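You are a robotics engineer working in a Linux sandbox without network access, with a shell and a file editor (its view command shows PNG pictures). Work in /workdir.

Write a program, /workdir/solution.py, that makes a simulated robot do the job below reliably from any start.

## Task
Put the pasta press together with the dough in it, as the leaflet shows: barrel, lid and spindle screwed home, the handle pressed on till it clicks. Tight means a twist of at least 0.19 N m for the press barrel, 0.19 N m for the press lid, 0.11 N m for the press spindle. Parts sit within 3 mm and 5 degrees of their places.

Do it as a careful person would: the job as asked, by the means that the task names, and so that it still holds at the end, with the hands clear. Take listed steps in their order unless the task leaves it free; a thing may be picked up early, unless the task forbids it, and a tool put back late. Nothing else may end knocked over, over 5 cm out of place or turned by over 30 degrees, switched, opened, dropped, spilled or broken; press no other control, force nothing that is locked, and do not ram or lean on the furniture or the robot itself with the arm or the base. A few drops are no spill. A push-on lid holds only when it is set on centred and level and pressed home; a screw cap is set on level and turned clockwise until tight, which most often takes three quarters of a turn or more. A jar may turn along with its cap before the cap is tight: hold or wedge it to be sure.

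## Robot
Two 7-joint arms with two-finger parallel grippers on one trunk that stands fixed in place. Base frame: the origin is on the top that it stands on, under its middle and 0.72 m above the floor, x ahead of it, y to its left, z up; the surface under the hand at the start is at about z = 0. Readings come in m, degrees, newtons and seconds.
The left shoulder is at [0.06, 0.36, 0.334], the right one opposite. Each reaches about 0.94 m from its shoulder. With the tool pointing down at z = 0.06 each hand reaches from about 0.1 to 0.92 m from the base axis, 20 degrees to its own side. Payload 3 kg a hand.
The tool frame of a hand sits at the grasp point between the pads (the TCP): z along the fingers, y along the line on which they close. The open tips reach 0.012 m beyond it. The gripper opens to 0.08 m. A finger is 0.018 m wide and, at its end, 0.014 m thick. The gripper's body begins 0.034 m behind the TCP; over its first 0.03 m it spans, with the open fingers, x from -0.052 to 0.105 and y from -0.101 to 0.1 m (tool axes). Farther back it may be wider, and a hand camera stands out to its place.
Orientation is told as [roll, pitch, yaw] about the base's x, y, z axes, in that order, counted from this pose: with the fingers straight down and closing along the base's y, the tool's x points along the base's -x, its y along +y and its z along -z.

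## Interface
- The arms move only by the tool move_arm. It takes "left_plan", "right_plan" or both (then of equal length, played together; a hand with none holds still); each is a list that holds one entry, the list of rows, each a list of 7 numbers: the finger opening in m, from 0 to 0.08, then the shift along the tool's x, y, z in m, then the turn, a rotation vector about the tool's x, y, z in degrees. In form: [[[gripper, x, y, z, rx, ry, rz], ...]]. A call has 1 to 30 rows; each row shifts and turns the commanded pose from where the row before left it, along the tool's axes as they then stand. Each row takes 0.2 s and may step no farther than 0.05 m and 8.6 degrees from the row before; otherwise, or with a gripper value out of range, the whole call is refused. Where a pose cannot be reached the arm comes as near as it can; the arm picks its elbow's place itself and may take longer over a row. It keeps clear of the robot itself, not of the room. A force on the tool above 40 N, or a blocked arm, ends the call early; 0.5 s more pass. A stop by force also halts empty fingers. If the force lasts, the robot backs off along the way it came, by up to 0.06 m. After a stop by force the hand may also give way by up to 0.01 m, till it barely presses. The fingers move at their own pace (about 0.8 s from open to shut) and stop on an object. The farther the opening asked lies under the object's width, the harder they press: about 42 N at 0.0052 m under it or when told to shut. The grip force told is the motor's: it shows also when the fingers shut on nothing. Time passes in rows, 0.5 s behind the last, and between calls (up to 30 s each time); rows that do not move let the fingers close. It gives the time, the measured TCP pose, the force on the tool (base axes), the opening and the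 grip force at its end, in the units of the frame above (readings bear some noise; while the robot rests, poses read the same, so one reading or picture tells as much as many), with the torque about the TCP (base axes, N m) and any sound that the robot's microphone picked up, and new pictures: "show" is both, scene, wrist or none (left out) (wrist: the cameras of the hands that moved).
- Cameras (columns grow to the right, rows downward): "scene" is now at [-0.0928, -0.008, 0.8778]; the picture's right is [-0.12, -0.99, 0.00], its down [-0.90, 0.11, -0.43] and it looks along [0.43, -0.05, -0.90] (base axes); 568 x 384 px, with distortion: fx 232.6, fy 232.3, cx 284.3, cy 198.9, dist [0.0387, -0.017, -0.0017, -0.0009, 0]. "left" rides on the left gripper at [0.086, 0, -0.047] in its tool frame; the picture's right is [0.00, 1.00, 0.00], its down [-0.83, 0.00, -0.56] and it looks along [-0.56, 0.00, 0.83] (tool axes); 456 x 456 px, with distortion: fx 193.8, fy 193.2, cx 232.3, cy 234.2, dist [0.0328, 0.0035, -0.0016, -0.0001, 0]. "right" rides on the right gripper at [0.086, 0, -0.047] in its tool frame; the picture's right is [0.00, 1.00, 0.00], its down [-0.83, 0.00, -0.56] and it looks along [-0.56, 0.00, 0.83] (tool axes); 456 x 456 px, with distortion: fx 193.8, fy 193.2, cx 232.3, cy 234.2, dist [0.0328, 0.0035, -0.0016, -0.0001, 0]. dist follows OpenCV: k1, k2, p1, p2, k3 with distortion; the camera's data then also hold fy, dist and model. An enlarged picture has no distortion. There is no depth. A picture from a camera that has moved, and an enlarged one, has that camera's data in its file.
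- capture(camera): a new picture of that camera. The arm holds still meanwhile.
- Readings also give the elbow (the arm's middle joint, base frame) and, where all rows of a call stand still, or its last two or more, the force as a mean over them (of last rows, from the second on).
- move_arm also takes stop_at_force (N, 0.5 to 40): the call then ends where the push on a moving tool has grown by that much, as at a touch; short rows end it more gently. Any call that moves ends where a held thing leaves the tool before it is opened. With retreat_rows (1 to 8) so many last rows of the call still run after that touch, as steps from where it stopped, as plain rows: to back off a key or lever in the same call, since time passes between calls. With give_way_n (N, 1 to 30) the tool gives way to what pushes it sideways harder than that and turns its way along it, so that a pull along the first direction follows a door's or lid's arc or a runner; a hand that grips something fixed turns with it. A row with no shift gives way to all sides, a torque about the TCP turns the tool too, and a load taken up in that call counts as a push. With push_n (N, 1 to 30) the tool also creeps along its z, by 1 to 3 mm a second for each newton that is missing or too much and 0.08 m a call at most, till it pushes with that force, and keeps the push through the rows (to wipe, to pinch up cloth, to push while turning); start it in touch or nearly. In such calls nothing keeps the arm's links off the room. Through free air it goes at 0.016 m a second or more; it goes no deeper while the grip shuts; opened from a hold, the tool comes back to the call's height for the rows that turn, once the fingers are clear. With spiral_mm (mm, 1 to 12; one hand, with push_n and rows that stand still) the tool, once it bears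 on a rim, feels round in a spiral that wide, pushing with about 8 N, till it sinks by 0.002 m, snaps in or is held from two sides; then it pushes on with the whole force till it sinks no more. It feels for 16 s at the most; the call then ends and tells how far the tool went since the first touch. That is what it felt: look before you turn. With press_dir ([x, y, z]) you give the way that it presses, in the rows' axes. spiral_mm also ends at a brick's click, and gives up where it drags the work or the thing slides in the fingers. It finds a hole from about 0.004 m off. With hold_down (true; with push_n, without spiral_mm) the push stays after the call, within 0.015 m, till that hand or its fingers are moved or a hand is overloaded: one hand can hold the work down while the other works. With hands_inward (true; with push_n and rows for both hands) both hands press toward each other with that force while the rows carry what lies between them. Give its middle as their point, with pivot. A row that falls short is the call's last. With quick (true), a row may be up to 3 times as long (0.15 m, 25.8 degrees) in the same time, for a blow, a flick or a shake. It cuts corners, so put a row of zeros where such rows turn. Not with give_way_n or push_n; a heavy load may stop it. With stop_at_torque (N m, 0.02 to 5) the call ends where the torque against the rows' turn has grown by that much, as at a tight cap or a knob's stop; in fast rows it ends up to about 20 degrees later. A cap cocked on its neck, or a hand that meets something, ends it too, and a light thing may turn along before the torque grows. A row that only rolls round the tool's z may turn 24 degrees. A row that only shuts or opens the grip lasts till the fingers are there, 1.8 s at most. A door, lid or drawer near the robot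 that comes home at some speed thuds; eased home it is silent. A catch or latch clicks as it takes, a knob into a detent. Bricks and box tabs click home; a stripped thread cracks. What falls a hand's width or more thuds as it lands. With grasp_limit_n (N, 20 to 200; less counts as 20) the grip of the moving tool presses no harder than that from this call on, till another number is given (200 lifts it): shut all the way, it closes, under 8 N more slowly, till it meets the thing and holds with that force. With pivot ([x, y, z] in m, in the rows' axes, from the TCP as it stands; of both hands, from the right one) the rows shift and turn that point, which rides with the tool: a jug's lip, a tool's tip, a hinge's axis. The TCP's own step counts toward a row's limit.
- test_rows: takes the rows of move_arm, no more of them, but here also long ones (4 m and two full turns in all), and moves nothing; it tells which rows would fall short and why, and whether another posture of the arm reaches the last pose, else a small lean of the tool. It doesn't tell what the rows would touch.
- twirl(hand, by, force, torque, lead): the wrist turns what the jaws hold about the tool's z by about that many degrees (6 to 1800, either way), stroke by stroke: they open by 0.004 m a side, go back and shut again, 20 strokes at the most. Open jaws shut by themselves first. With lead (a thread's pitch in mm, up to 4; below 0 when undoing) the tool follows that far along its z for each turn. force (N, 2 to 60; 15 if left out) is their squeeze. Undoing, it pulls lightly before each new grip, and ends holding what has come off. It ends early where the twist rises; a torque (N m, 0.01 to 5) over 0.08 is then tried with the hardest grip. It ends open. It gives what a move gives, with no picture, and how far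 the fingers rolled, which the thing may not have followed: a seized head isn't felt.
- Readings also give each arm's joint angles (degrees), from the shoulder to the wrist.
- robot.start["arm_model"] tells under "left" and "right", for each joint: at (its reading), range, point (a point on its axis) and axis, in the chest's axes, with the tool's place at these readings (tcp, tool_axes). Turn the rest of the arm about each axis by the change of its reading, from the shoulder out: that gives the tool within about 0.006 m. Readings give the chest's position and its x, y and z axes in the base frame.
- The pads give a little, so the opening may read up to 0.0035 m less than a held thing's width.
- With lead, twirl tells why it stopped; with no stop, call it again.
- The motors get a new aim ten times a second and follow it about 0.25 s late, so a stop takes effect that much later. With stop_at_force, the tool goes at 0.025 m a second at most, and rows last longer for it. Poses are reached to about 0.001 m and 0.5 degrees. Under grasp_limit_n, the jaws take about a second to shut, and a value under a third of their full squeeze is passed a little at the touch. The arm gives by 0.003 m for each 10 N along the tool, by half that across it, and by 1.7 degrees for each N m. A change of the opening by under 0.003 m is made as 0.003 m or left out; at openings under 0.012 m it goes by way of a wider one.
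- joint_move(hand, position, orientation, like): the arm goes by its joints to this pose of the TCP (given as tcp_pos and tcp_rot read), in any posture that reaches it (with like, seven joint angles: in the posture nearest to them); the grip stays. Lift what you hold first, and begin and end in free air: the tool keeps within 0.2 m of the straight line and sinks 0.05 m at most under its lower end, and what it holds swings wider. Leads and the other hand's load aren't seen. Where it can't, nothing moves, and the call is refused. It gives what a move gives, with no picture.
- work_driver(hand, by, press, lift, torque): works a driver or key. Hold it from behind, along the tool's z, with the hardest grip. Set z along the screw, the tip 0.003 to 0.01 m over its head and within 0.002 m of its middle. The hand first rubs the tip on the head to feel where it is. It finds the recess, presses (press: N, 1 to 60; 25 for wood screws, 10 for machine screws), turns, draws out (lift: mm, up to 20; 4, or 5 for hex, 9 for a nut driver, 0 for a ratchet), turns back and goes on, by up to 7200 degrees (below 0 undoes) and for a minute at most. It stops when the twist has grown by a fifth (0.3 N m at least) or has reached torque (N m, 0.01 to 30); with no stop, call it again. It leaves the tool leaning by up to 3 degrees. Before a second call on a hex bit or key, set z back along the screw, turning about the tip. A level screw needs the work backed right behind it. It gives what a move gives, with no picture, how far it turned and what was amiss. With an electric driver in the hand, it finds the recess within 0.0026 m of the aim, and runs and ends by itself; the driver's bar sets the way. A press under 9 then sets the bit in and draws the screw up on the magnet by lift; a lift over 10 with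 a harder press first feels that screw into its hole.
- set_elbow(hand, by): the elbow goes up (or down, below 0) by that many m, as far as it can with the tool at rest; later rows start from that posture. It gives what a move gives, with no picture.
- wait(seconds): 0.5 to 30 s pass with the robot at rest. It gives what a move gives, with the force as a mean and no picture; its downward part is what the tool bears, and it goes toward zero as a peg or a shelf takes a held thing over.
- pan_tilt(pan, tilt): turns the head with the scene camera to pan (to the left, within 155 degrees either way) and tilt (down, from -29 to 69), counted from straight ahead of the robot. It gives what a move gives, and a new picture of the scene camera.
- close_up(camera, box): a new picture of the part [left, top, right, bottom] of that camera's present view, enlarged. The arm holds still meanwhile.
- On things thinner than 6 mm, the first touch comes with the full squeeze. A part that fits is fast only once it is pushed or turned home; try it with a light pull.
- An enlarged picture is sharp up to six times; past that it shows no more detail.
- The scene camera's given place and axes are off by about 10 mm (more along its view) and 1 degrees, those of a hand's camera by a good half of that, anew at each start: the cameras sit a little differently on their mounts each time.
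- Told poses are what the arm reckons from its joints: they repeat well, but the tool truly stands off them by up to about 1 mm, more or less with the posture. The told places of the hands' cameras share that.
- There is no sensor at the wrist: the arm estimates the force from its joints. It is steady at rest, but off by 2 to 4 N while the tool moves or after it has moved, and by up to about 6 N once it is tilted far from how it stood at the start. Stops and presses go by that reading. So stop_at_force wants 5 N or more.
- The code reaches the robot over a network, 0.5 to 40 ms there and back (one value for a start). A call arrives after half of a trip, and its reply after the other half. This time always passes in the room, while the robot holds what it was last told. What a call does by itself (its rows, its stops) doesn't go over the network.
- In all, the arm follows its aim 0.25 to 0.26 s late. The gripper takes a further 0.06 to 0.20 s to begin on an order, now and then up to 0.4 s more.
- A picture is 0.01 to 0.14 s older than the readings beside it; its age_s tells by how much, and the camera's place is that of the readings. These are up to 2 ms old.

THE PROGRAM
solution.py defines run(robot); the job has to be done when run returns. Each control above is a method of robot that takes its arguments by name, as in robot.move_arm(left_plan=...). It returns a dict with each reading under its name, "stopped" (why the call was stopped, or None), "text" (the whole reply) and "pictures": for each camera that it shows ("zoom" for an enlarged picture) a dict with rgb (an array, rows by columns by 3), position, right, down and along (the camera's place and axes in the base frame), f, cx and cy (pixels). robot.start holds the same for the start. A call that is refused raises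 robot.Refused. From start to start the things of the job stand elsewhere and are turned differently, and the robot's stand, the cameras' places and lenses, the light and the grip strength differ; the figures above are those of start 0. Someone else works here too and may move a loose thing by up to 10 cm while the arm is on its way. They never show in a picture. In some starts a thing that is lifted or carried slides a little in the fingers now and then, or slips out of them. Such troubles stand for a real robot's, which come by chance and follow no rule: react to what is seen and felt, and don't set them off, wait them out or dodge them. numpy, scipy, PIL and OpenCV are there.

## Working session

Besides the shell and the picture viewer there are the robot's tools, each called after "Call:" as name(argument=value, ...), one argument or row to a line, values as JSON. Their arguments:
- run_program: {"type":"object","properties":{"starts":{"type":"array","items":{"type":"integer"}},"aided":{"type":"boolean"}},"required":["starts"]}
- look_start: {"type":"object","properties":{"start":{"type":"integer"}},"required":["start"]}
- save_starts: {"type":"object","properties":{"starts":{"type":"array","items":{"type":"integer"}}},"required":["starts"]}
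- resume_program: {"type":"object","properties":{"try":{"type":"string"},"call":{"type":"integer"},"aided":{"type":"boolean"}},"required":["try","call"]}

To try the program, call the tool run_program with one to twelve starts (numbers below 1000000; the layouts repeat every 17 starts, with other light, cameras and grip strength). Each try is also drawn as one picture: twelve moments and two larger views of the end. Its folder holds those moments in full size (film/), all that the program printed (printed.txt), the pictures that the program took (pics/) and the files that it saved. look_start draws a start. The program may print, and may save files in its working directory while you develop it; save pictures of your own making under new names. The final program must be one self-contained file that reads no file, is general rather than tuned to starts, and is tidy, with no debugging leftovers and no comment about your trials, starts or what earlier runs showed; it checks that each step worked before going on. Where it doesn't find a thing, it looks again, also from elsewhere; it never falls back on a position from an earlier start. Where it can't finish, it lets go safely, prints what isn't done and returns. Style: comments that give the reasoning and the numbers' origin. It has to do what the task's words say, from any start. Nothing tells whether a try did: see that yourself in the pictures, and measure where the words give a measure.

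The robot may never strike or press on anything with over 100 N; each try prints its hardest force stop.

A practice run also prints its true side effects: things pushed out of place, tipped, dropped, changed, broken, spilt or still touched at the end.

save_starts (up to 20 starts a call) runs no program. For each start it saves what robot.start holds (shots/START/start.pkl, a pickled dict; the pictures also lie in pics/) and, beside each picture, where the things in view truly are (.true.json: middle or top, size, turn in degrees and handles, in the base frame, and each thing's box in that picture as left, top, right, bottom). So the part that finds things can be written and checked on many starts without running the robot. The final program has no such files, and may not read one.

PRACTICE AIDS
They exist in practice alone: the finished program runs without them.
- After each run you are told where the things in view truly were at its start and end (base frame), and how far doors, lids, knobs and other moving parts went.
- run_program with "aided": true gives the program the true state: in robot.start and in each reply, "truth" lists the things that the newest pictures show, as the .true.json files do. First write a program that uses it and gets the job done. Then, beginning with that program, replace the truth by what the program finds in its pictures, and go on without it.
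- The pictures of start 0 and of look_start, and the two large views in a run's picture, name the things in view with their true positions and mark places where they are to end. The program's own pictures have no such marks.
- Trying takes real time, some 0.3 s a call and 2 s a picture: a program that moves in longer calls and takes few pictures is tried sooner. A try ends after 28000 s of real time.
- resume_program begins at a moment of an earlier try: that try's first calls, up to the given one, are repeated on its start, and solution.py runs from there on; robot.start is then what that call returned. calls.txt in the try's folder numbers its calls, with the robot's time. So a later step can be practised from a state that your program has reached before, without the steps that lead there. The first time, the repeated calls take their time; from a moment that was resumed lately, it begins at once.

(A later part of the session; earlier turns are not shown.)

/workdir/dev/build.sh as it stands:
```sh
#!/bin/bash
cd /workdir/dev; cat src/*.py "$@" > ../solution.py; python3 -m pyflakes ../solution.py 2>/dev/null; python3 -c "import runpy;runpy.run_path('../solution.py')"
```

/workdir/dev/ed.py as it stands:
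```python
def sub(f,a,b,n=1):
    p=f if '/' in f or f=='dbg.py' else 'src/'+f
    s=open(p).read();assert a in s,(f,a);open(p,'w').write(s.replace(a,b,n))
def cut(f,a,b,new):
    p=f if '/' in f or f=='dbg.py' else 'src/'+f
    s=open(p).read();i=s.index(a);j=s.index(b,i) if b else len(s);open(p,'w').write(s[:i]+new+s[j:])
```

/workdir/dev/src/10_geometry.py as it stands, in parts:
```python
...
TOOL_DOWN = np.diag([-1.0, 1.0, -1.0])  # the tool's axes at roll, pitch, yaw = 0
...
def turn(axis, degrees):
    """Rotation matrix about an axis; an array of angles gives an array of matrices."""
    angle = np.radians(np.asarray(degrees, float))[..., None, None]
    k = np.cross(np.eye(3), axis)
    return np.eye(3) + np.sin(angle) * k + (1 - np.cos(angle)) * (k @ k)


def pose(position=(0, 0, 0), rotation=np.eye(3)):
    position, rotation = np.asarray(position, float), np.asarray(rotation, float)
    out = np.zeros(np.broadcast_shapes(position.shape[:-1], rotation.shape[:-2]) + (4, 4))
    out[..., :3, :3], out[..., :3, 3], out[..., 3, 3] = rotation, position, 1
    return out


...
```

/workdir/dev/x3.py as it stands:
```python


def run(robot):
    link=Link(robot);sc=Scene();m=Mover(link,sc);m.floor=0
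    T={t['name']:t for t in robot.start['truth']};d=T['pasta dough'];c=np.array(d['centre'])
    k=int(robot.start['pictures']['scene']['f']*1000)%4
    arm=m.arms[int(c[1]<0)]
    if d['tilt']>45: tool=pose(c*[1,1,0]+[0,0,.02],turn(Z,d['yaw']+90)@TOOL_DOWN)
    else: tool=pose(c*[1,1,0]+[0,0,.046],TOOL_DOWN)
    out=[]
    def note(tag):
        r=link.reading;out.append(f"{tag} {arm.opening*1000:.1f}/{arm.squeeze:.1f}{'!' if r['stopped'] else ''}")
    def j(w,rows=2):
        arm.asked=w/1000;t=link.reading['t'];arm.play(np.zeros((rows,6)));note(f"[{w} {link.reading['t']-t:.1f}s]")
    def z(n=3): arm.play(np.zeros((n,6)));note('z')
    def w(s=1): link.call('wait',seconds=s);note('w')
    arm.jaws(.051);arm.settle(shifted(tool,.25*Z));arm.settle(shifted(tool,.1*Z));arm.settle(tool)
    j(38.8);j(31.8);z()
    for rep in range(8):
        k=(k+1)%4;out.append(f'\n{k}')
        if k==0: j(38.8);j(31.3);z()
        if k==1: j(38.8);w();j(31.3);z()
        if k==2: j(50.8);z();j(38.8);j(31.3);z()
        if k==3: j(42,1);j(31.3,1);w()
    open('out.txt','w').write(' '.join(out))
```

```bash
cd /workdir/runs; for d in 034*; do echo; echo $d; cat $d/out.txt; done
```

```text
034_start0
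[38.8 1.1s] 38.9/0.0 [31.8 1.1s] 31.3/2.6! z 31.3/2.8 
1 [38.8 1.1s] 39.1/0.2 w 39.1/0.1 [31.3 0.9s] 30.4/3.5! z 30.4/3.8 
2 [50.8 1.1s] 50.5/0.1 z 50.5/0.1 [38.8 1.1s] 38.6/0.1 [31.3 0.9s] 29.9/4.7! z 29.9/5.0 
3 [42 0.9s] 42.0/0.1 [31.3 1.0s] 30.2/4.2! w 30.2/3.9 
0 [38.8 1.0s] 38.3/0.0 [31.3 1.1s] 30.7/3.6! z 30.7/3.1 
1 [38.8 1.1s] 38.9/0.0 w 38.9/0.1 [31.3 1.2s] 31.3/1.8! z 31.3/2.4 
2 [50.8 1.1s] 50.5/0.2 z 50.5/0.2 [38.8 1.1s] 38.3/0.1 [31.3 1.0s] 30.2/4.4! z 30.2/4.1 
3 [42 0.9s] 42.3/0.1 [31.3 0.9s] 30.2/4.0! w 30.2/4.3 
0 [38.8 1.1s] 39.1/0.0 [31.3 0.9s] 30.4/3.8! z 30.4/3.9
034_start17006
[38.8 1.4s] 38.9/0.1 [31.8 1.0s] 30.8/3.1! z 30.8/3.5 
1 [38.8 1.1s] 38.7/0.0 w 38.7/0.1 [31.3 1.2s] 31.2/2.1! z 31.2/2.4 
2 [50.8 1.4s] 51.3/0.1 z 51.3/0.0 [38.8 1.1s] 39.2/0.1 [31.3 1.1s] 31.7/2.3 z 31.7/2.2 
3 [42 1.0s] 41.8/0.1 [31.3 1.1s] 31.0/2.8! w 31.0/2.4 
0 [38.8 1.2s] 38.9/0.0 [31.3 1.1s] 31.5/2.4 z 31.5/2.0 
1 [38.8 1.1s] 38.5/0.2 w 38.5/0.1 [31.3 1.4s] 30.4/3.5! z 30.4/3.4 
2 [50.8 1.5s] 51.3/0.0 z 51.3/0.2 [38.8 1.3s] 39.4/0.1 [31.3 1.2s] 31.7/2.1 z 31.7/2.0 
3 [42 1.1s] 41.8/0.0 [31.3 0.9s] 31.0/3.2 w 30.8/2.5 
0 [38.8 1.1s] 38.9/0.1 [31.3 1.4s] 31.5/2.2! z 31.5/1.9
034_start6
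[38.8 1.1s] 38.9/0.0 [31.8 1.1s] 31.4/2.5! z 31.4/1.8 
1 [38.8 1.1s] 38.4/0.1 w 38.4/0.0 [31.3 1.3s] 31.1/2.1! z 31.1/2.3 
2 [50.8 1.3s] 51.0/0.0 z 51.0/0.1 [38.8 1.1s] 39.2/0.0 [31.3 1.1s] 31.6/1.9 z 31.6/2.0 
3 [42 0.9s] 41.7/0.1 [31.3 0.9s] 31.1/2.5 w 31.1/2.5 
0 [38.8 1.2s] 39.2/0.0 [31.3 1.1s] 31.6/2.6 z 31.6/1.4 
1 [38.8 1.2s] 38.6/0.1 w 38.6/0.1 [31.3 1.2s] 31.1/2.4! z 31.1/2.4 
2 [50.8 1.1s] 51.0/0.0 z 51.0/0.1 [38.8 1.1s] 39.2/0.1 [31.3 1.1s] 31.6/1.5 z 31.6/2.4 
3 [42 0.9s] 41.7/0.0 [31.3 1.1s] 30.8/3.4! w 30.8/3.3 
0 [38.8 1.3s] 38.6/0.1 [31.3 1.3s] 31.1/2.7! z 31.1/1.7
```

```bash
cd /workdir/dev; for s in 1 2 3 5 7 9; do ./lg 33 $s 'hand_dough' 1 | sed 's/.*hold/hold/'; done; python3 - <<'EOF'
from ed import *
sub('./x3.py',"tool=pose(c*[1,1,0]+[0,0,.02],turn(Z,d['yaw']+90)@TOOL_DOWN)","tool=pose(c,turn(Z,d['yaw']+90)@TOOL_DOWN)@pose(.012*X,turn(Y,-(30,15,-30,45)[k]*(1,1,1,0.999)[k]))@pose(-.003*Z)")
sub('./x3.py',"else: tool=pose(c*[1,1,0]+[0,0,.046],TOOL_DOWN)","else: tool=pose(c*[1,1,0]+[0,0,.038],turn(Y,-45)@TOOL_DOWN)@pose(-.003*Z)")
cut('./x3.py',"    j(38.8);j(31.8);z()","    open('out.txt'","""    res={}
    for rep in range(6):
        for ask in (32.6,32.2,31.8,31.3,30.8):
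            for pre in (38.8,36):
                j(pre);j(ask);a=(arm.opening*1000,arm.squeeze);z(2)
                res.setdefault((ask,pre),[]).append(f"{a[0]:.1f}/{(a[1]+arm.squeeze)/2:.1f}"+('' if abs(arm.opening*1000-a[0])<.5 else f"->{arm.opening*1000:.1f}"))
    out=[f"k{k}"]+[f"\\n{key} "+' '.join(v) for key,v in res.items()]
""")
EOF
./build.sh dbg.py x3.py
```

```text
hold p[-2. -0.2 44.8] tilt -25.6 w35 open 0.0309 grip 3.0
hold p[-0.1 -0.1 46.6] tilt 0.4 w35 open 0.0313 grip 2.6
hold p[-0.5 0.1 45.8] tilt 0.1 w35 open 0.0311 grip 3.3
hold p[-2. -0. 45.2] tilt -24.7 w35 open 0.0315 grip 2.8
hold p[-3.6 -0. 38.5] tilt -60.7 w35 open 0.0322 grip 3.1
hold p[-2.9 0. 34.2] tilt -74.2 w35 open 0.032 grip 2.4
```

Call:
run_program(
  starts=[6,17006,17023,0],
  aided=true,
)

```text
start 6: the program crashed; ended at 12 s after 6 calls; force stops 0; side effects: none; picture: runs/035_start6/film.png
truly, at the start (base frame, m): pasta press stand middle [0.407, -0.504, 0.055], turned 7.0 degrees; bronze pasta die middle [0.196, -0.362, 0.008], turned -153.0 degrees; pasta dough middle [0.406, -0.378, 0.017], turned -150.0 degrees; press piston middle [0.267, -0.59, 0.013], turned -103.0 degrees; press barrel middle [0.192, -0.278, 0.026], turned 176.0 degrees; press lid middle [0.281, -0.669, 0.017], turned 103.0 degrees; press spindle middle [0.169, -0.625, 0.01], turned -110.0 degrees; press handle middle [0.188, -0.486, 0.01], turned 170.0 degrees; rack handle middle [0.209, -0.78, 0.045], turned 0.0 degrees; rack handle middle [0.209, -0.9, 0.045], turned 0.0 degrees; notched rail middle [0.267, -0.84, 0.036], turned -90.0 degrees; drying rod middle [0.355, -0.061, 0.017], turned -90.0 degrees; drying rod middle [0.351, -0.021, 0.017], turned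 -90.0 degrees; drying rod middle [0.346, 0.019, 0.017], turned -90.0 degrees; drying rod middle [0.348, -0.101, 0.017], turned -90.0 degrees; drying rod middle [0.353, 0.059, 0.017], turned -90.0 degrees
truly, at the end (base frame, m): pasta press stand middle [0.407, -0.504, 0.055], turned 7.0 degrees; pasta dough middle [0.406, -0.378, 0.017], turned -150.0 degrees; press piston middle [0.267, -0.59, 0.013], turned -103.0 degrees; press barrel middle [0.192, -0.278, 0.026], turned 176.0 degrees; press lid middle [0.281, -0.669, 0.017], turned 103.0 degrees; press spindle middle [0.169, -0.625, 0.01], turned -110.0 degrees; press handle middle [0.188, -0.486, 0.01], turned 170.0 degrees; spindle holder middle [0.36, -0.63, 0.018], turned -90.0 degrees; dough board middle [0.364, -0.307, 0.005], turned -60.0 degrees; rack handle middle [0.209, -0.78, 0.045], turned 0.0 degrees; pasta press leaflet middle [0.635, -0.548, 0.118], turned -90.0 degrees; drying rod middle [0.355, -0.061, 0.017], turned -90.0 degrees; drying rod middle [0.351, -0.021, 0.017], turned -90.0 degrees; drying rod middle [0.346, 0.019, 0.017], turned -90.0 degrees; drying rod middle [0.345, -0.181, 0.017], turned -90.0 degrees; drying rod middle [0.348, -0.101, 0.017], turned -90.0 degrees
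Traceback (most recent call last):
  File "solution.py", line 2302, in run
    arm.jaws(.051);arm.settle(shifted(tool,.25*Z));arm.settle(shifted(tool,.1*Z));arm.settle(tool)
                   ~~~~~~~~~~^^^^^^^^^^^^^^^^^^^^^
  File "solution.py", line 828, in settle
    raise Trouble(f"the {self.side} arm falls short")
<run_path>.Trouble: the right arm falls short

start 17006: the program crashed; ended at 12 s after 6 calls; force stops 0; side effects: none; picture: runs/035_start17006/film.png
truly, at the start (base frame, m): pasta press stand middle [0.407, -0.504, 0.055], turned 7.0 degrees; bronze pasta die middle [0.196, -0.362, 0.008], turned -153.0 degrees; pasta dough middle [0.406, -0.378, 0.017], turned -150.0 degrees; press piston middle [0.267, -0.59, 0.013], turned -103.0 degrees; press barrel middle [0.192, -0.278, 0.026], turned 176.0 degrees; press lid middle [0.281, -0.669, 0.017], turned 103.0 degrees; press spindle middle [0.169, -0.625, 0.01], turned -110.0 degrees; press handle middle [0.188, -0.486, 0.01], turned 170.0 degrees; rack handle middle [0.209, -0.78, 0.045], turned 0.0 degrees; rack handle middle [0.209, -0.9, 0.045], turned 0.0 degrees; notched rail middle [0.267, -0.84, 0.036], turned -90.0 degrees; drying rod middle [0.351, -0.021, 0.017], turned -90.0 degrees; drying rod middle [0.355, -0.061, 0.017], turned -90.0 degrees; drying rod middle [0.346, 0.019, 0.017], turned -90.0 degrees; drying rod middle [0.353, 0.059, 0.017], turned -90.0 degrees; drying rod middle [0.348, -0.101, 0.017], turned -90.0 degrees
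truly, at the end (base frame, m): pasta press stand middle [0.407, -0.504, 0.055], turned 7.0 degrees; bronze pasta die middle [0.196, -0.362, 0.008], turned -153.0 degrees; pasta dough middle [0.406, -0.378, 0.017], turned -150.0 degrees; press piston middle [0.267, -0.59, 0.013], turned -103.0 degrees; press barrel middle [0.192, -0.278, 0.026], turned 176.0 degrees; press lid middle [0.281, -0.669, 0.017], turned 103.0 degrees; press spindle middle [0.169, -0.625, 0.01], turned -110.0 degrees; press handle middle [0.188, -0.486, 0.01], turned 170.0 degrees; spindle holder middle [0.36, -0.63, 0.018], turned -90.0 degrees; dough board middle [0.364, -0.307, 0.005], turned -60.0 degrees; rack handle middle [0.209, -0.78, 0.045], turned 0.0 degrees; pasta press leaflet middle [0.635, -0.548, 0.118], turned -90.0 degrees; drying rod middle [0.351, -0.021, 0.017], turned -90.0 degrees; drying rod middle [0.355, -0.061, 0.017], turned -90.0 degrees; drying rod middle [0.346, 0.019, 0.017], turned -90.0 degrees; drying rod middle [0.353, 0.059, 0.017], turned -90.0 degrees
Traceback (most recent call last):
  File "solution.py", line 2302, in run
    arm.jaws(.051);arm.settle(shifted(tool,.25*Z));arm.settle(shifted(tool,.1*Z));arm.settle(tool)
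                   ~~~~~~~~~~^^^^^^^^^^^^^^^^^^^^^
  File "solution.py", line 828, in settle
    raise Trouble(f"the {self.side} arm falls short")
<run_path>.Trouble: the right arm falls short

start 17023: the program crashed; ended at 12 s after 6 calls; force stops 0; side effects: none; picture: runs/035_start17023/film.png
truly, at the start (base frame, m): pasta press stand middle [0.407, -0.504, 0.055], turned 7.0 degrees; bronze pasta die middle [0.196, -0.362, 0.008], turned -153.0 degrees; pasta dough middle [0.406, -0.378, 0.017], turned -150.0 degrees; press piston middle [0.267, -0.59, 0.013], turned -103.0 degrees; press barrel middle [0.192, -0.278, 0.026], turned 176.0 degrees; press lid middle [0.281, -0.669, 0.017], turned 103.0 degrees; press spindle middle [0.169, -0.625, 0.01], turned -110.0 degrees; press handle middle [0.188, -0.486, 0.01], turned 170.0 degrees; rack handle middle [0.209, -0.78, 0.045], turned 0.0 degrees; rack handle middle [0.209, -0.9, 0.045], turned 0.0 degrees; notched rail middle [0.267, -0.84, 0.036], turned -90.0 degrees; drying rod middle [0.355, -0.061, 0.017], turned -90.0 degrees; drying rod middle [0.348, -0.101, 0.017], turned -90.0 degrees; drying rod middle [0.35, -0.141, 0.017], turned -90.0 degrees; drying rod middle [0.351, -0.021, 0.017], turned -90.0 degrees; rod rest middle [0.35, -0.062, 0.01], turned -90.0 degrees
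truly, at the end (base frame, m): pasta press stand middle [0.407, -0.504, 0.055], turned 7.0 degrees; pasta dough middle [0.406, -0.378, 0.017], turned -150.0 degrees; press piston middle [0.267, -0.59, 0.013], turned -103.0 degrees; press barrel middle [0.192, -0.278, 0.026], turned 176.0 degrees; press lid middle [0.281, -0.669, 0.017], turned 103.0 degrees; press spindle middle [0.169, -0.625, 0.01], turned -110.0 degrees; press handle middle [0.188, -0.486, 0.01], turned 170.0 degrees; spindle holder middle [0.36, -0.63, 0.018], turned -90.0 degrees; dough board middle [0.364, -0.307, 0.005], turned -60.0 degrees; rack handle middle [0.209, -0.78, 0.045], turned 0.0 degrees; drying rod middle [0.355, -0.061, 0.017], turned -90.0 degrees; drying rod middle [0.348, -0.101, 0.017], turned -90.0 degrees; drying rod middle [0.35, -0.141, 0.017], turned -90.0 degrees; pasta press leaflet middle [0.635, -0.548, 0.118], turned -90.0 degrees; drying rod middle [0.351, -0.021, 0.017], turned -90.0 degrees; rod rest middle [0.35, -0.062, 0.01], turned -90.0 degrees
Traceback (most recent call last):
  File "solution.py", line 2302, in run
    arm.jaws(.051);arm.settle(shifted(tool,.25*Z));arm.settle(shifted(tool,.1*Z));arm.settle(tool)
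                   ~~~~~~~~~~^^^^^^^^^^^^^^^^^^^^^
  File "solution.py", line 828, in settle
    raise Trouble(f"the {self.side} arm falls short")
<run_path>.Trouble: the right arm falls short

start 0: the program ran to its end; ended at 209 s after 191 calls; force stops 0; side effects: pp dough broken; pp dough is still touched; picture: runs/035_start0/film.png
truly, at the start (base frame, m): pasta press stand middle [0.389, -0.037, 0.055], turned -11.0 degrees; bronze pasta die middle [0.307, 0.162, 0.008], turned 10.0 degrees; pasta dough middle [0.444, 0.216, 0.025], turned -94.0 degrees; press piston middle [0.247, 0.04, 0.013], turned 76.0 degrees; press barrel middle [0.184, 0.125, 0.026], turned 20.0 degrees; press lid middle [0.218, -0.228, 0.017], turned 100.0 degrees; press spindle middle [0.505, -0.192, 0.011], turned 117.0 degrees; press handle middle [0.179, -0.098, 0.01], turned 156.0 degrees; pasta press leaflet middle [0.643, 0.084, 0.118], turned -92.0 degrees; dough board middle [0.42, 0.16, 0.005], turned -86.0 degrees; drying rod middle [0.345, 0.269, 0.017], turned -90.0 degrees; drying rod middle [0.35, 0.309, 0.017], turned -90.0 degrees; spindle holder middle [0.36, -0.18, 0.018], turned -90.0 degrees; drying rod middle [0.348, 0.349, 0.017], turned -90.0 degrees; drying rod middle [0.355, 0.389, 0.017], turned -90.0 degrees; rod rest middle [0.35, 0.388, 0.01], turned -90.0 degrees
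truly, at the end (base frame, m): pasta press stand middle [0.389, -0.037, 0.055], turned -11.0 degrees; bronze pasta die middle [0.307, 0.162, 0.008], turned 10.0 degrees; pasta dough middle [0.444, 0.216, 0.025], turned -100.0 degrees; press piston middle [0.247, 0.04, 0.013], turned 76.0 degrees; press barrel middle [0.184, 0.125, 0.026], turned 20.0 degrees; press lid middle [0.218, -0.228, 0.017], turned 100.0 degrees; press spindle middle [0.505, -0.192, 0.011], turned 117.0 degrees; press handle middle [0.179, -0.098, 0.01], turned 156.0 degrees; dough board middle [0.42, 0.159, 0.005], turned -86.0 degrees; drying rod middle [0.345, 0.269, 0.017], turned -90.0 degrees; drying rod middle [0.35, 0.309, 0.017], turned -90.0 degrees; drying rod middle [0.348, 0.349, 0.017], turned -90.0 degrees; drying rod middle [0.355, 0.389, 0.017], turned -90.0 degrees; rod rest middle [0.35, 0.388, 0.01], turned -90.0 degrees; drying rod middle [0.351, 0.429, 0.017], turned -90.0 degrees; pasta press leaflet middle [0.643, 0.084, 0.118], turned -92.0 degrees
```

```bash
cd /workdir/runs; for d in 035*; do echo; echo $d; cat $d/out.txt; done
```

```text
035_start0
k0 
(32.6, 38.8) 31.6/3.0 32.8/0.1 32.8/0.1 32.8/0.2 33.1/0.0 33.1/0.1 
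(32.6, 36) 31.3/2.6 32.8/0.1 32.8/0.1 32.8/0.1 33.1/0.1 33.1/0.0 
(32.2, 38.8) 31.0/3.3 31.9/1.1 31.9/0.4 31.9/0.6 32.2/0.0 31.9/0.1 
(32.2, 36) 31.0/3.4 32.2/0.8 32.2/0.7 32.2/1.1 32.2/0.1 31.9/0.1 
(31.8, 38.8) 25.8/7.7->32.2 32.2/0.7 31.6/0.2 32.2/0.3 32.2/0.1 31.9/0.1 
(31.8, 36) 31.9/1.1 29.9/1.6->32.8 31.9/0.9 32.2/0.2 32.2/0.1 31.9/0.1 
(31.3, 38.8) 31.0/0.9 31.0/0.7 31.0/0.2 31.3/1.5 31.3/1.1 31.3/0.9 
(31.3, 36) 31.3/1.1 31.3/0.6 31.3/1.1 31.3/0.7 31.6/0.9 31.3/0.6 
(30.8, 38.8) 29.3/2.7 29.6/2.6 29.6/2.1 29.0/1.9 30.7/0.7 30.7/0.6 
(30.8, 36) 30.7/1.5 30.7/1.0 31.0/1.1 29.0/2.1 31.0/0.5 30.7/0.8
035_start17006

035_start17023

035_start6cat: 035_start17006/out.txt: No such file or directory
cat: 035_start17023/out.txt: No such file or directory
cat: 035_start6/out.txt: No such file or directory
```

```bash
cd /workdir/dev; ls; wc -l src/*.py; cat build.sh; cat ed.py; cat sm; cat lg
```

```text
ba.py
build.sh
c1.py
c2.py
c3.py
c4.py
cal0.pkl
cl.py
close0.pkl
collect1.py
collect2.py
d1.py
d2.py
d3.py
dbg.py
e.py
e1.py
e2.py
e3.py
e4.py
ed.py
f1.py
f2.py
f3.py
f4.py
fingers0.pkl
lg
lib.py
m.py
mont.py
mounts0.pkl
mounts0f.pkl
off.py
phys.py
pl.py
py
q.py
r1.py
shapes0.py
sm
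src
sv.py
t1.py
t2.py
t3.py
t4.py
t5.py
t6.py
t7.py
truth0.py
tune.py
x1.py
x2.py
x3.py
xp.py
z1.py
zt.py
    87 src/10_geometry.py
    72 src/20_kinematics.py
   199 src/30_planner.py
   125 src/40_camera.py
   138 src/50_shapes.py
   113 src/55_fitting.py
   125 src/60_arm.py
    76 src/65_eye.py
    52 src/70_relief.py
    64 src/72_parts.py
   146 src/74_finding.py
   136 src/76_holds.py
    79 src/80_scene.py
    81 src/82_moving.py
   208 src/84_looking.py
   160 src/86_routes.py
   195 src/88_handling.py
   140 src/90_job.py
  2196 total
#!/bin/bash
cd /workdir/dev; cat src/*.py "$@" > ../solution.py; python3 -m pyflakes ../solution.py 2>/dev/null; python3 -c "import runpy;runpy.run_path('../solution.py')"
def sub(f,a,b,n=1):
    p=f if '/' in f or f=='dbg.py' else 'src/'+f
    s=open(p).read();assert a in s,(f,a);open(p,'w').write(s.replace(a,b,n))
def cut(f,a,b,new):
    p=f if '/' in f or f=='dbg.py' else 'src/'+f
    s=open(p).read();i=s.index(a);j=s.index(b,i) if b else len(s);open(p,'w').write(s[:i]+new+s[j:])
#!/bin/bash
# one-run summary: troubles, screw turns, negatives, end
for d in $(ls -d /workdir/runs/$(printf %03d $1)_start* | sort -t t -k3 -n); do
echo "== ${d##*_} $(grep -E 'SCREWED' $d/log.txt | awk '{printf "%s:%.1f ",$4,$5}') $(grep -c 'NEG RESULT.*True' $d/log.txt)neg $(grep END $d/log.txt | cut -c1-90) $(grep -o 'hardest at [0-9]* N' $d/log.txt | tail -1)"
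grep '>>>' $d/log.txt | grep -v 'The press is' | sed -E 's/ c[0-9]+\] >>>/]/' | cut -c1-130 | head -${2:-5}
done
#!/bin/bash
# usage: lg run start [pattern] [max]
f=$(ls -d /workdir/runs/$(printf %03d $1)_start$2)/log.txt
grep -E "${3:->>>|FIRST|NEXT|REFUSED}" $f | sed -E "s/ +/ /g; s/ c[0-9]+\]/]/; s/'//g; s/np.float64//g; s/; s line.*//; s/stopped in row [0-9]+ \((left|right) hand\)://; s/; the commanded pose.*//; s/0000000[0-9]*//g" | cut -c1-${W:-190} | head -${4:-40}
```

```bash
cd /workdir/dev; cat src/10_geometry.py src/20_kinematics.py src/30_planner.py
```

```text
import contextlib
import functools
import itertools
import re
from typing import NamedTuple, Optional

import cv2
import numpy as np
from scipy import ndimage
from scipy.spatial import cKDTree
from scipy.spatial.transform import Rotation

# ---------------------------------------------------------------- geometry
# Lengths are in m, angles in degrees; a pose is a 4 x 4 matrix.

MM = 0.001
X, Y, Z = np.eye(3)
TOOL_DOWN = np.diag([-1.0, 1.0, -1.0])  # the tool's axes at roll, pitch, yaw = 0


def unit(v):
    return v / np.maximum(np.linalg.norm(v, axis=-1, keepdims=True), 1e-12)


def turn(axis, degrees):
    """Rotation matrix about an axis; an array of angles gives an array of matrices."""
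    angle = np.radians(np.asarray(degrees, float))[..., None, None]
    k = np.cross(np.eye(3), axis)
    return np.eye(3) + np.sin(angle) * k + (1 - np.cos(angle)) * (k @ k)


def pose(position=(0, 0, 0), rotation=np.eye(3)):
    position, rotation = np.asarray(position, float), np.asarray(rotation, float)
    out = np.zeros(np.broadcast_shapes(position.shape[:-1], rotation.shape[:-2]) + (4, 4))
    out[..., :3, :3], out[..., :3, 3], out[..., 3, 3] = rotation, position, 1
    return out


def inverse(frame):
    return np.linalg.inv(frame)


def apply(frame, points):
    return np.asarray(points) @ np.swapaxes(frame[..., :3, :3], -1, -2) + (
        frame[:3, 3] if frame.ndim == 2 else frame[..., None, :3, 3])


def shifted(frame, by):
    """The pose moved by a vector in base axes."""
    return pose(by) @ frame


def nudge(six):
    """Small motion from a shift (m) and a rotation vector (radians)."""
    return pose(six[:3], Rotation.from_rotvec(six[3:6]).as_matrix())


def angle_between(a, b):
    return np.degrees(np.arccos(np.clip(unit(a) @ unit(b), -1, 1)))


def gap(a, b):
    """Distance and angle between two poses."""
    spin = Rotation.from_matrix(a[:3, :3].T @ b[:3, :3]).magnitude()
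    return np.linalg.norm(a[:3, 3] - b[:3, 3]), np.degrees(spin)


def aligning(a, b):
    """The smallest rotation that takes direction a to direction b."""
    axis = np.cross(a, b)
    if np.linalg.norm(axis) < 1e-9:
        axis = np.cross(a, X if abs(a[0]) < 0.9 else Y)
    return turn(unit(axis), angle_between(a, b))


def between(a, b, count):
    """Poses along the straight way from a to b, both included."""
    share = np.linspace(0, 1, count)[:, None]
    spin = Rotation.from_matrix(a[:3, :3].T @ b[:3, :3]).as_rotvec()
    return pose(a[:3, 3] + share * (b[:3, 3] - a[:3, 3]),
                a[:3, :3] @ Rotation.from_rotvec(share * spin).as_matrix())


def grid(*axes):
    return np.stack(np.meshgrid(*axes, indexing="ij"), -1).reshape(-1, len(axes))


# -------------------------------------------------------------- kinematics
# The chain is robot.start["arm_model"] wound back to a straight, upright arm
# (joint 6 reads 180 there), in m from the shoulder. The left arm's roll joints
# count the other way round.

SHOULDER = {"left": np.array([0.06, 0.36, 0.334]), "right": np.array([0.06, -0.36, 0.334])}
SENSE = {"left": np.array([-1, 1, -1, 1, -1, 1, -1]), "right": np.ones(7)}
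STRAIGHT = np.array([0, 0, 0, 0, 0, 180, 0])
JOINT_LOW = np.array([-164, -99, -164, 6, -164, -33, -209])
JOINT_HIGH = np.array([164, 99, 164, 174, 164, 179, 119])
ELBOW, WRIST, TCP = np.array([[0.0825, 0, 0.316], [0, 0, 0.7], [0.088, 0, 0.493]])
JOINT_AXES = (Z, Y, Z, Y, Z, Y, -Z)
JOINT_POINTS = (np.zeros(3),) * 3 + (ELBOW, WRIST, WRIST, TCP)


def link_frames(side, joints):
    """Frames of the base and the seven links for rows of joint readings: (8, n, 4, 4)."""
    angles = (np.atleast_2d(joints) - STRAIGHT) * SENSE[side]
    frames = [pose(np.tile(SHOULDER[side], (len(angles), 1)))]
    for axis, point, angle in zip(JOINT_AXES, JOINT_POINTS, angles.T):
        rotation = turn(axis, angle)
        frames.append(frames[-1] @ pose(point - rotation @ point, rotation))
    return np.array(frames)


def tool_poses(side, joints):
    return link_frames(side, joints)[7] @ pose(TCP, TOOL_DOWN)


def postures(side, tools, roll):
    """Inverse kinematics in closed form. The seventh joint's reading (roll, one for each
    tool pose) settles the arm's spare freedom; two wrist and two shoulder branches remain.
    Gives (n, 4, 7) readings, NaN where a branch does not exist or passes a joint's range."""
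    def times(matrices, vectors):
        return np.einsum("...ij,...j->...i", matrices, vectors)

    def bearing(v):
        return np.degrees(np.arctan2(v[..., 0], v[..., 2]))

    def arccos(c):
        return np.degrees(np.arccos(np.where(np.abs(c) <= 1, c, np.nan)))

    def heading(v):
        return np.degrees(np.arctan2(v[..., 1], v[..., 0]))

    q7 = roll * SENSE[side][6]
    link6 = tools[:, :3, :3] @ TOOL_DOWN @ turn(Z, q7)
    wrist = tools[:, :3, 3] - SHOULDER[side] + link6 @ (WRIST - TCP)
    forearm = WRIST - ELBOW
    a, b = np.linalg.norm(ELBOW), np.linalg.norm(forearm)
    q4 = bearing(ELBOW) - bearing(forearm) + arccos(((wrist ** 2).sum(1) - a * a - b * b) / (2 * a * b))
    in_link4 = turn(Y, -q4) @ ELBOW + forearm
    in_link6 = times(np.swapaxes(link6, 1, 2), wrist)
    spread = arccos(in_link4[:, 2] / np.hypot(in_link6[:, 0], in_link6[:, 2]))
    branches = []
    for q6 in (spread - bearing(in_link6), -spread - bearing(in_link6)):
        q5 = heading(in_link4) - heading(times(turn(Y, q6), in_link6))
        link3 = link6 @ turn(Y, -q6) @ turn(Z, -q5) @ turn(Y, -q4)
        q1, q2 = heading(link3[:, :, 2]), arccos(link3[:, 2, 2] * (1 - 1e-12))
        q3 = 180 - heading(link3[:, 2, :])
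        branches += [[q1, q2, q3, q4, q5, q6, q7], [q1 + 180, -q2, q3 + 180, q4, q5, q6, q7]]
    joints = np.transpose(branches, (2, 0, 1)) * SENSE[side] + STRAIGHT
    joints = (joints - JOINT_LOW) % 360 + JOINT_LOW
    joints[~(joints <= JOINT_HIGH).all(-1)] = np.nan
    return joints


def joint_room(joints):
    """Degrees left to the nearest end of a joint's range."""
    return np.minimum(joints - JOINT_LOW, JOINT_HIGH - joints).min(-1)


# ----------------------------------------------------- the robot's own shape
# Rows of balls (x, y, z, radius). The robot keeps its links off itself but not off
# the room, so every move is first checked against this model.

def rod(start, end, radius):
    count = int(np.linalg.norm(np.subtract(end, start)) / (0.8 * radius)) + 2
    return np.c_[np.linspace(start, end, count), np.full(count, radius)]


def rods(*each):
    return np.vstack([rod(*r) for r in each])


# The arm's base and links 1 to 7, on the straight arm, from the shoulder.
LINK_BALLS = (
    rods(((-0.09, 0, -0.28), (0, 0, -0.28), 0.08), ((0, 0, -0.25), (0, 0, -0.21), 0.066)),
    rods(((0, 0, -0.16), (0, -0.07, -0.01), 0.062)),
    rods(((0, 0, 0), (0, 0.07, 0), 0.06), ((0, 0.05, 0.05), (0, 0, 0.16), 0.062)),
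    rods(((0, 0, 0.2), (0.0825, 0.055, 0.316), 0.06)),
    rods(((0.0825, -0.055, 0.316), (0, 0, 0.42), 0.06)),
    rods(((0, 0, 0.45), (0, 0.01, 0.49), 0.06), ((0, 0.06, 0.55), (0, 0.09, 0.66), 0.038),
         ((0, 0.08, 0.7), (0, 0.04, 0.7), 0.054)),
    rods(((0, 0, 0.7), (0.088, 0, 0.7), 0.052), ((0.088, 0, 0.74), (0.088, 0, 0.67), 0.048)),
    rods(((0.088, 0, 0.64), (0.088, 0, 0.625), 0.046)),
)
LINK_OF_BALL = np.concatenate([[i] * len(b) for i, b in enumerate(LINK_BALLS)])
LINK_RADII = np.vstack(LINK_BALLS)[:, 3]
# The head's post with its foot and bracket, in the base frame.
TRUNK_BALLS = rods(((0, 0, 0.005), (0, 0, 0.04), 0.052), ((-0.12, 0, 0.095), (0.04, 0, 0.095), 0.034),
                   ((0, 0, 0.12), (0, 0, 0.8), 0.028), ((-0.08, 0, 0.86), (-0.04, 0, 0.86), 0.11))
# The hand in tool axes: the bar of its body, the box on its back, the camera on its stalk.
PALM_BALLS = rods(((0.008, -0.09, -0.046), (0.008, 0.09, -0.046), 0.0125),
                  ((-0.008, -0.09, -0.046), (-0.008, 0.09, -0.046), 0.0125),
                  ((0, -0.083, -0.066), (0, 0.083, -0.066), 0.023),
                  ((0, -0.08, -0.102), (0, 0.08, -0.102), 0.029),
                  ((-0.035, -0.006, -0.055), (-0.035, 0.006, -0.065), 0.022),
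                  ((0.04, 0, -0.085), (0.07, 0, -0.07), 0.014), ((0.084, 0, -0.064), (0.088, 0, -0.068), 0.024))
# One finger, y counted from its pad: 18 mm wide, 14 mm thick at the tip, bent outward behind it.
FINGER_BALLS = np.array([[x, 0.007, z, 0.007] for x in (-0.003, 0.003) for z in (0.005, -0.004)]
                        + [[0, 0.015, -0.016, 0.01], [0, 0.018, -0.028, 0.011]])
TIP = 0.012  # the fingers reach this far beyond the TCP
WIDE = 0.08  # the greatest opening


def hand_balls(opening):
    finger = FINGER_BALLS + [0, opening / 2, 0, 0]
    return np.vstack([PALM_BALLS, finger, finger * [1, -1, 1, 1]])


def link_centres(side, joints):
    frames = link_frames(side, joints)
    mirror = [1, SENSE[side][0], 1]  # the left arm is the right one's mirror image
    return np.concatenate([apply(f, b[:, :3] * mirror) for f, b in zip(frames, LINK_BALLS)], 1)


def placed(frame, balls):
    return np.c_[apply(frame, balls[:, :3]), balls[:, 3]]


def link_balls(side, joints):
    return np.c_[link_centres(side, joints)[0], LINK_RADII]


def robot_balls(side, joints):
    """One whole arm with its open hand, in the base frame."""
    return np.vstack([link_balls(side, joints), placed(tool_poses(side, joints)[0], hand_balls(WIDE))])


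def ball_gaps(centres, radii, others, other_radii):
    """Least gap between two sets of balls, for each of n placings of the first (or of both)."""
    square = ((centres ** 2).sum(-1)[..., None] + (others ** 2).sum(-1)[..., None, :]
              - 2 * centres @ np.swapaxes(others, -1, -2))
    return (np.sqrt(np.maximum(square, 0)) - radii[:, None] - other_radii).min((-1, -2))


# ------------------------------------------------------------------ planning

AMPLE = 0.04  # more room than this counts no more
ARM_MARGIN = 0.012  # the links' balls are rough, and the arm picks its own elbow in a straight move
SELF_MARGIN = 0.008


class Space:
    """The room that one arm has, among clouds of obstacle points and beside the other arm."""

    def __init__(self, side, points, neighbour, load, floor):
        self.side, self.floor = side, floor
        self.tree = cKDTree(np.vstack([points, [[0, 0, -1]]]))
        self.load = load  # balls in tool axes
        self.robot = np.vstack([TRUNK_BALLS, *(LINK_BALLS[0] + [*s, 0] for s in SHOULDER.values()), neighbour])

    def among_things(self, centres, radii):
        found = self.tree.query(centres, distance_upper_bound=radii.max() + AMPLE)[0]
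        return np.minimum(found - radii, AMPLE).min(-1)

    def hand_room(self, tools, opening, table=True):
        """Room round the hand and its load. With table False, the fingers and the load may
        come down to the table top."""
        balls = np.vstack([hand_balls(opening), self.load])
        centres, radii = apply(tools, balls[:, :3]), balls[:, 3]
        above = (centres[..., 2] - radii)[:, :None if table else len(PALM_BALLS)].min(-1) - self.floor
        return np.min([self.among_things(centres, radii), above,
                       ball_gaps(centres, radii, self.robot[:, :3], self.robot[:, 3]) - SELF_MARGIN / 2], 0)

    def arm_room(self, joints):
        """Room round the links, and between the arm's outer and inner parts."""
        centres = link_centres(self.side, joints)
        moving, inner, outer = LINK_OF_BALL >= 3, np.isin(LINK_OF_BALL, (1, 2)), LINK_OF_BALL >= 5
        hand = np.vstack([hand_balls(WIDE)[::2], self.load[::3]])
        ends = np.concatenate([centres[:, outer], apply(tool_poses(self.side, joints), hand[:, :3])], 1)
        links, radii = centres[:, moving], LINK_RADII[moving]
        forearm = np.flatnonzero(LINK_OF_BALL == 5)[:-3]
        return np.min([
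            self.among_things(links, radii) - ARM_MARGIN,
            (links[..., 2] - radii).min(-1) - self.floor - ARM_MARGIN,
            ball_gaps(links, radii, self.robot[:, :3], self.robot[:, 3]) - SELF_MARGIN,
            ball_gaps(ends, np.r_[LINK_RADII[outer], hand[:, 3]], centres[:, inner], LINK_RADII[inner]) - SELF_MARGIN,
            ball_gaps(ends[:, outer.sum():], hand[:, 3], centres[:, forearm], LINK_RADII[forearm])], 0)

    def room(self, joints, opening):
        return np.minimum(self.hand_room(tool_poses(self.side, joints), opening), self.arm_room(joints))

    def rate(self, strokes, opening, near, spin=(0, 0), least=2 * MM):
        """For each stroke (n, m, 4, 4: tool poses passed in one straight move) the best posture
        at its first pose, and a merit of up to 0, or -inf where there is none. The last joint
        has to be free to turn the tool by spin (degrees back and forth) besides."""
        count, length = strokes.shape[:2]
        merit, best = np.full(count, -np.inf), np.zeros((count, 7))
        hand = self.hand_room(strokes.reshape(-1, 4, 4), opening, False).reshape(count, length).min(1)
        rolls = np.arange(JOINT_LOW[6] + 6, JOINT_HIGH[6] - 5, 3.0)
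        ends = rolls[:, None] + SENSE[self.side][6] * np.array(spin)
        rolls = rolls[((ends > JOINT_LOW[6]) & (ends < JOINT_HIGH[6])).all(1)]
        for i in np.flatnonzero(hand > least):
            joints = postures(self.side, np.tile(strokes[i], (len(rolls), 1, 1)), np.repeat(rolls, length))
            joints = joints.reshape(len(rolls), length, 4, 7).swapaxes(1, 2).reshape(-1, length, 7)
            slack = joint_room(joints).min(1)
            swing = np.ptp(joints, axis=1).max(1)
            good = (slack > 2) & (swing < 50)
            joints, slack, swing = joints[good], slack[good], swing[good]
            if not len(joints):
                continue
            # Away from the joints' ends, with a bent elbow and an untwisted arm, near the given posture.
            first = joints[:, 0]
            cost = (shortfall(slack, 20) + shortfall(joints[..., 3].min(1) - 27, 35) + swing / 200
                    + (np.abs(first[:, 2]) + np.abs(first[:, 4])) / 600 + np.abs(first - near).sum(1) / 2000)
            few = np.argsort(cost)
            few = np.r_[few[:4], few[4::3]][:14]
            arm = self.arm_room(joints[few].reshape(-1, 7)).reshape(-1, length).min(1)
            cost = np.where(arm > 0, cost[few] + shortfall(arm, 0.025), np.inf)
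            merit[i], best[i] = -cost.min() - 2 * shortfall(hand[i], 0.025), first[few[np.argmin(cost)]]
        return merit, best

    def passable(self, a, b, opening, need):
        """Is the straight way in joint angles clear? Near an end that has less room than is
        needed, that end's room has to do."""
        span = np.abs(b - a).max()
        share = np.linspace(0, 1, int(span / 2) + 3)
        room = self.room(a + share[:, None] * (b - a), opening)
        allowed = np.minimum(room[0] + share * span * MM / 2, room[-1] + (1 - share) * span * MM / 2)
        return bool((room >= np.minimum(need, allowed - 2 * MM)).all())

    def path(self, start, goal, opening):
        """Postures that lead from start to goal, or None. Two trees grow toward each other
        through random postures, then the corners are cut."""
        rng = np.random.default_rng(0)
        for need, tries in ((0.02, 150), (0.008, 500)):
            if self.passable(start, goal, opening, need):
                return [goal]
            trees = [[[start]], [[goal]]]
            for n in range(tries):
                grow, meet = trees[n % 2], trees[1 - n % 2]
                # Most ways round lie a little above the straight one; a few need a wide detour.
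                toward = start + rng.random() * (goal - start) + rng.normal(0, 10 + n / 4, 7)
                toward[1] -= 15 * rng.random()
                toward = np.clip(toward, JOINT_LOW + 5, JOINT_HIGH - 5)
                stem = min(grow, key=lambda way: np.abs(way[-1] - toward).sum())
                node = stem[-1] + (toward - stem[-1]) * min(1, 50 / np.abs(toward - stem[-1]).max())
                if self.room(node, opening)[0] < need or not self.passable(stem[-1], node, opening, need):
                    continue
                grow.append(stem + [node])
                rest = min(meet, key=lambda way: np.abs(way[-1] - node).sum())
                if self.passable(node, rest[-1], opening, need):
                    way = grow[-1] + rest[::-1]
                    return self.shortened(way[::-1] if n % 2 else way, opening, need)
        return None

    def shortened(self, way, opening, need):
        out, i = [], 0
        while i < len(way) - 1:
            i = next((j for j in range(len(way) - 1, i + 1, -1) if self.passable(way[i], way[j], opening, need)), i + 1)
            out.append(way[i])
        return out


def shortfall(value, enough):
    """0 where there is enough, rising to 1 where there is none."""
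    return np.clip(1 - value / enough, 0, 2) ** 2
```

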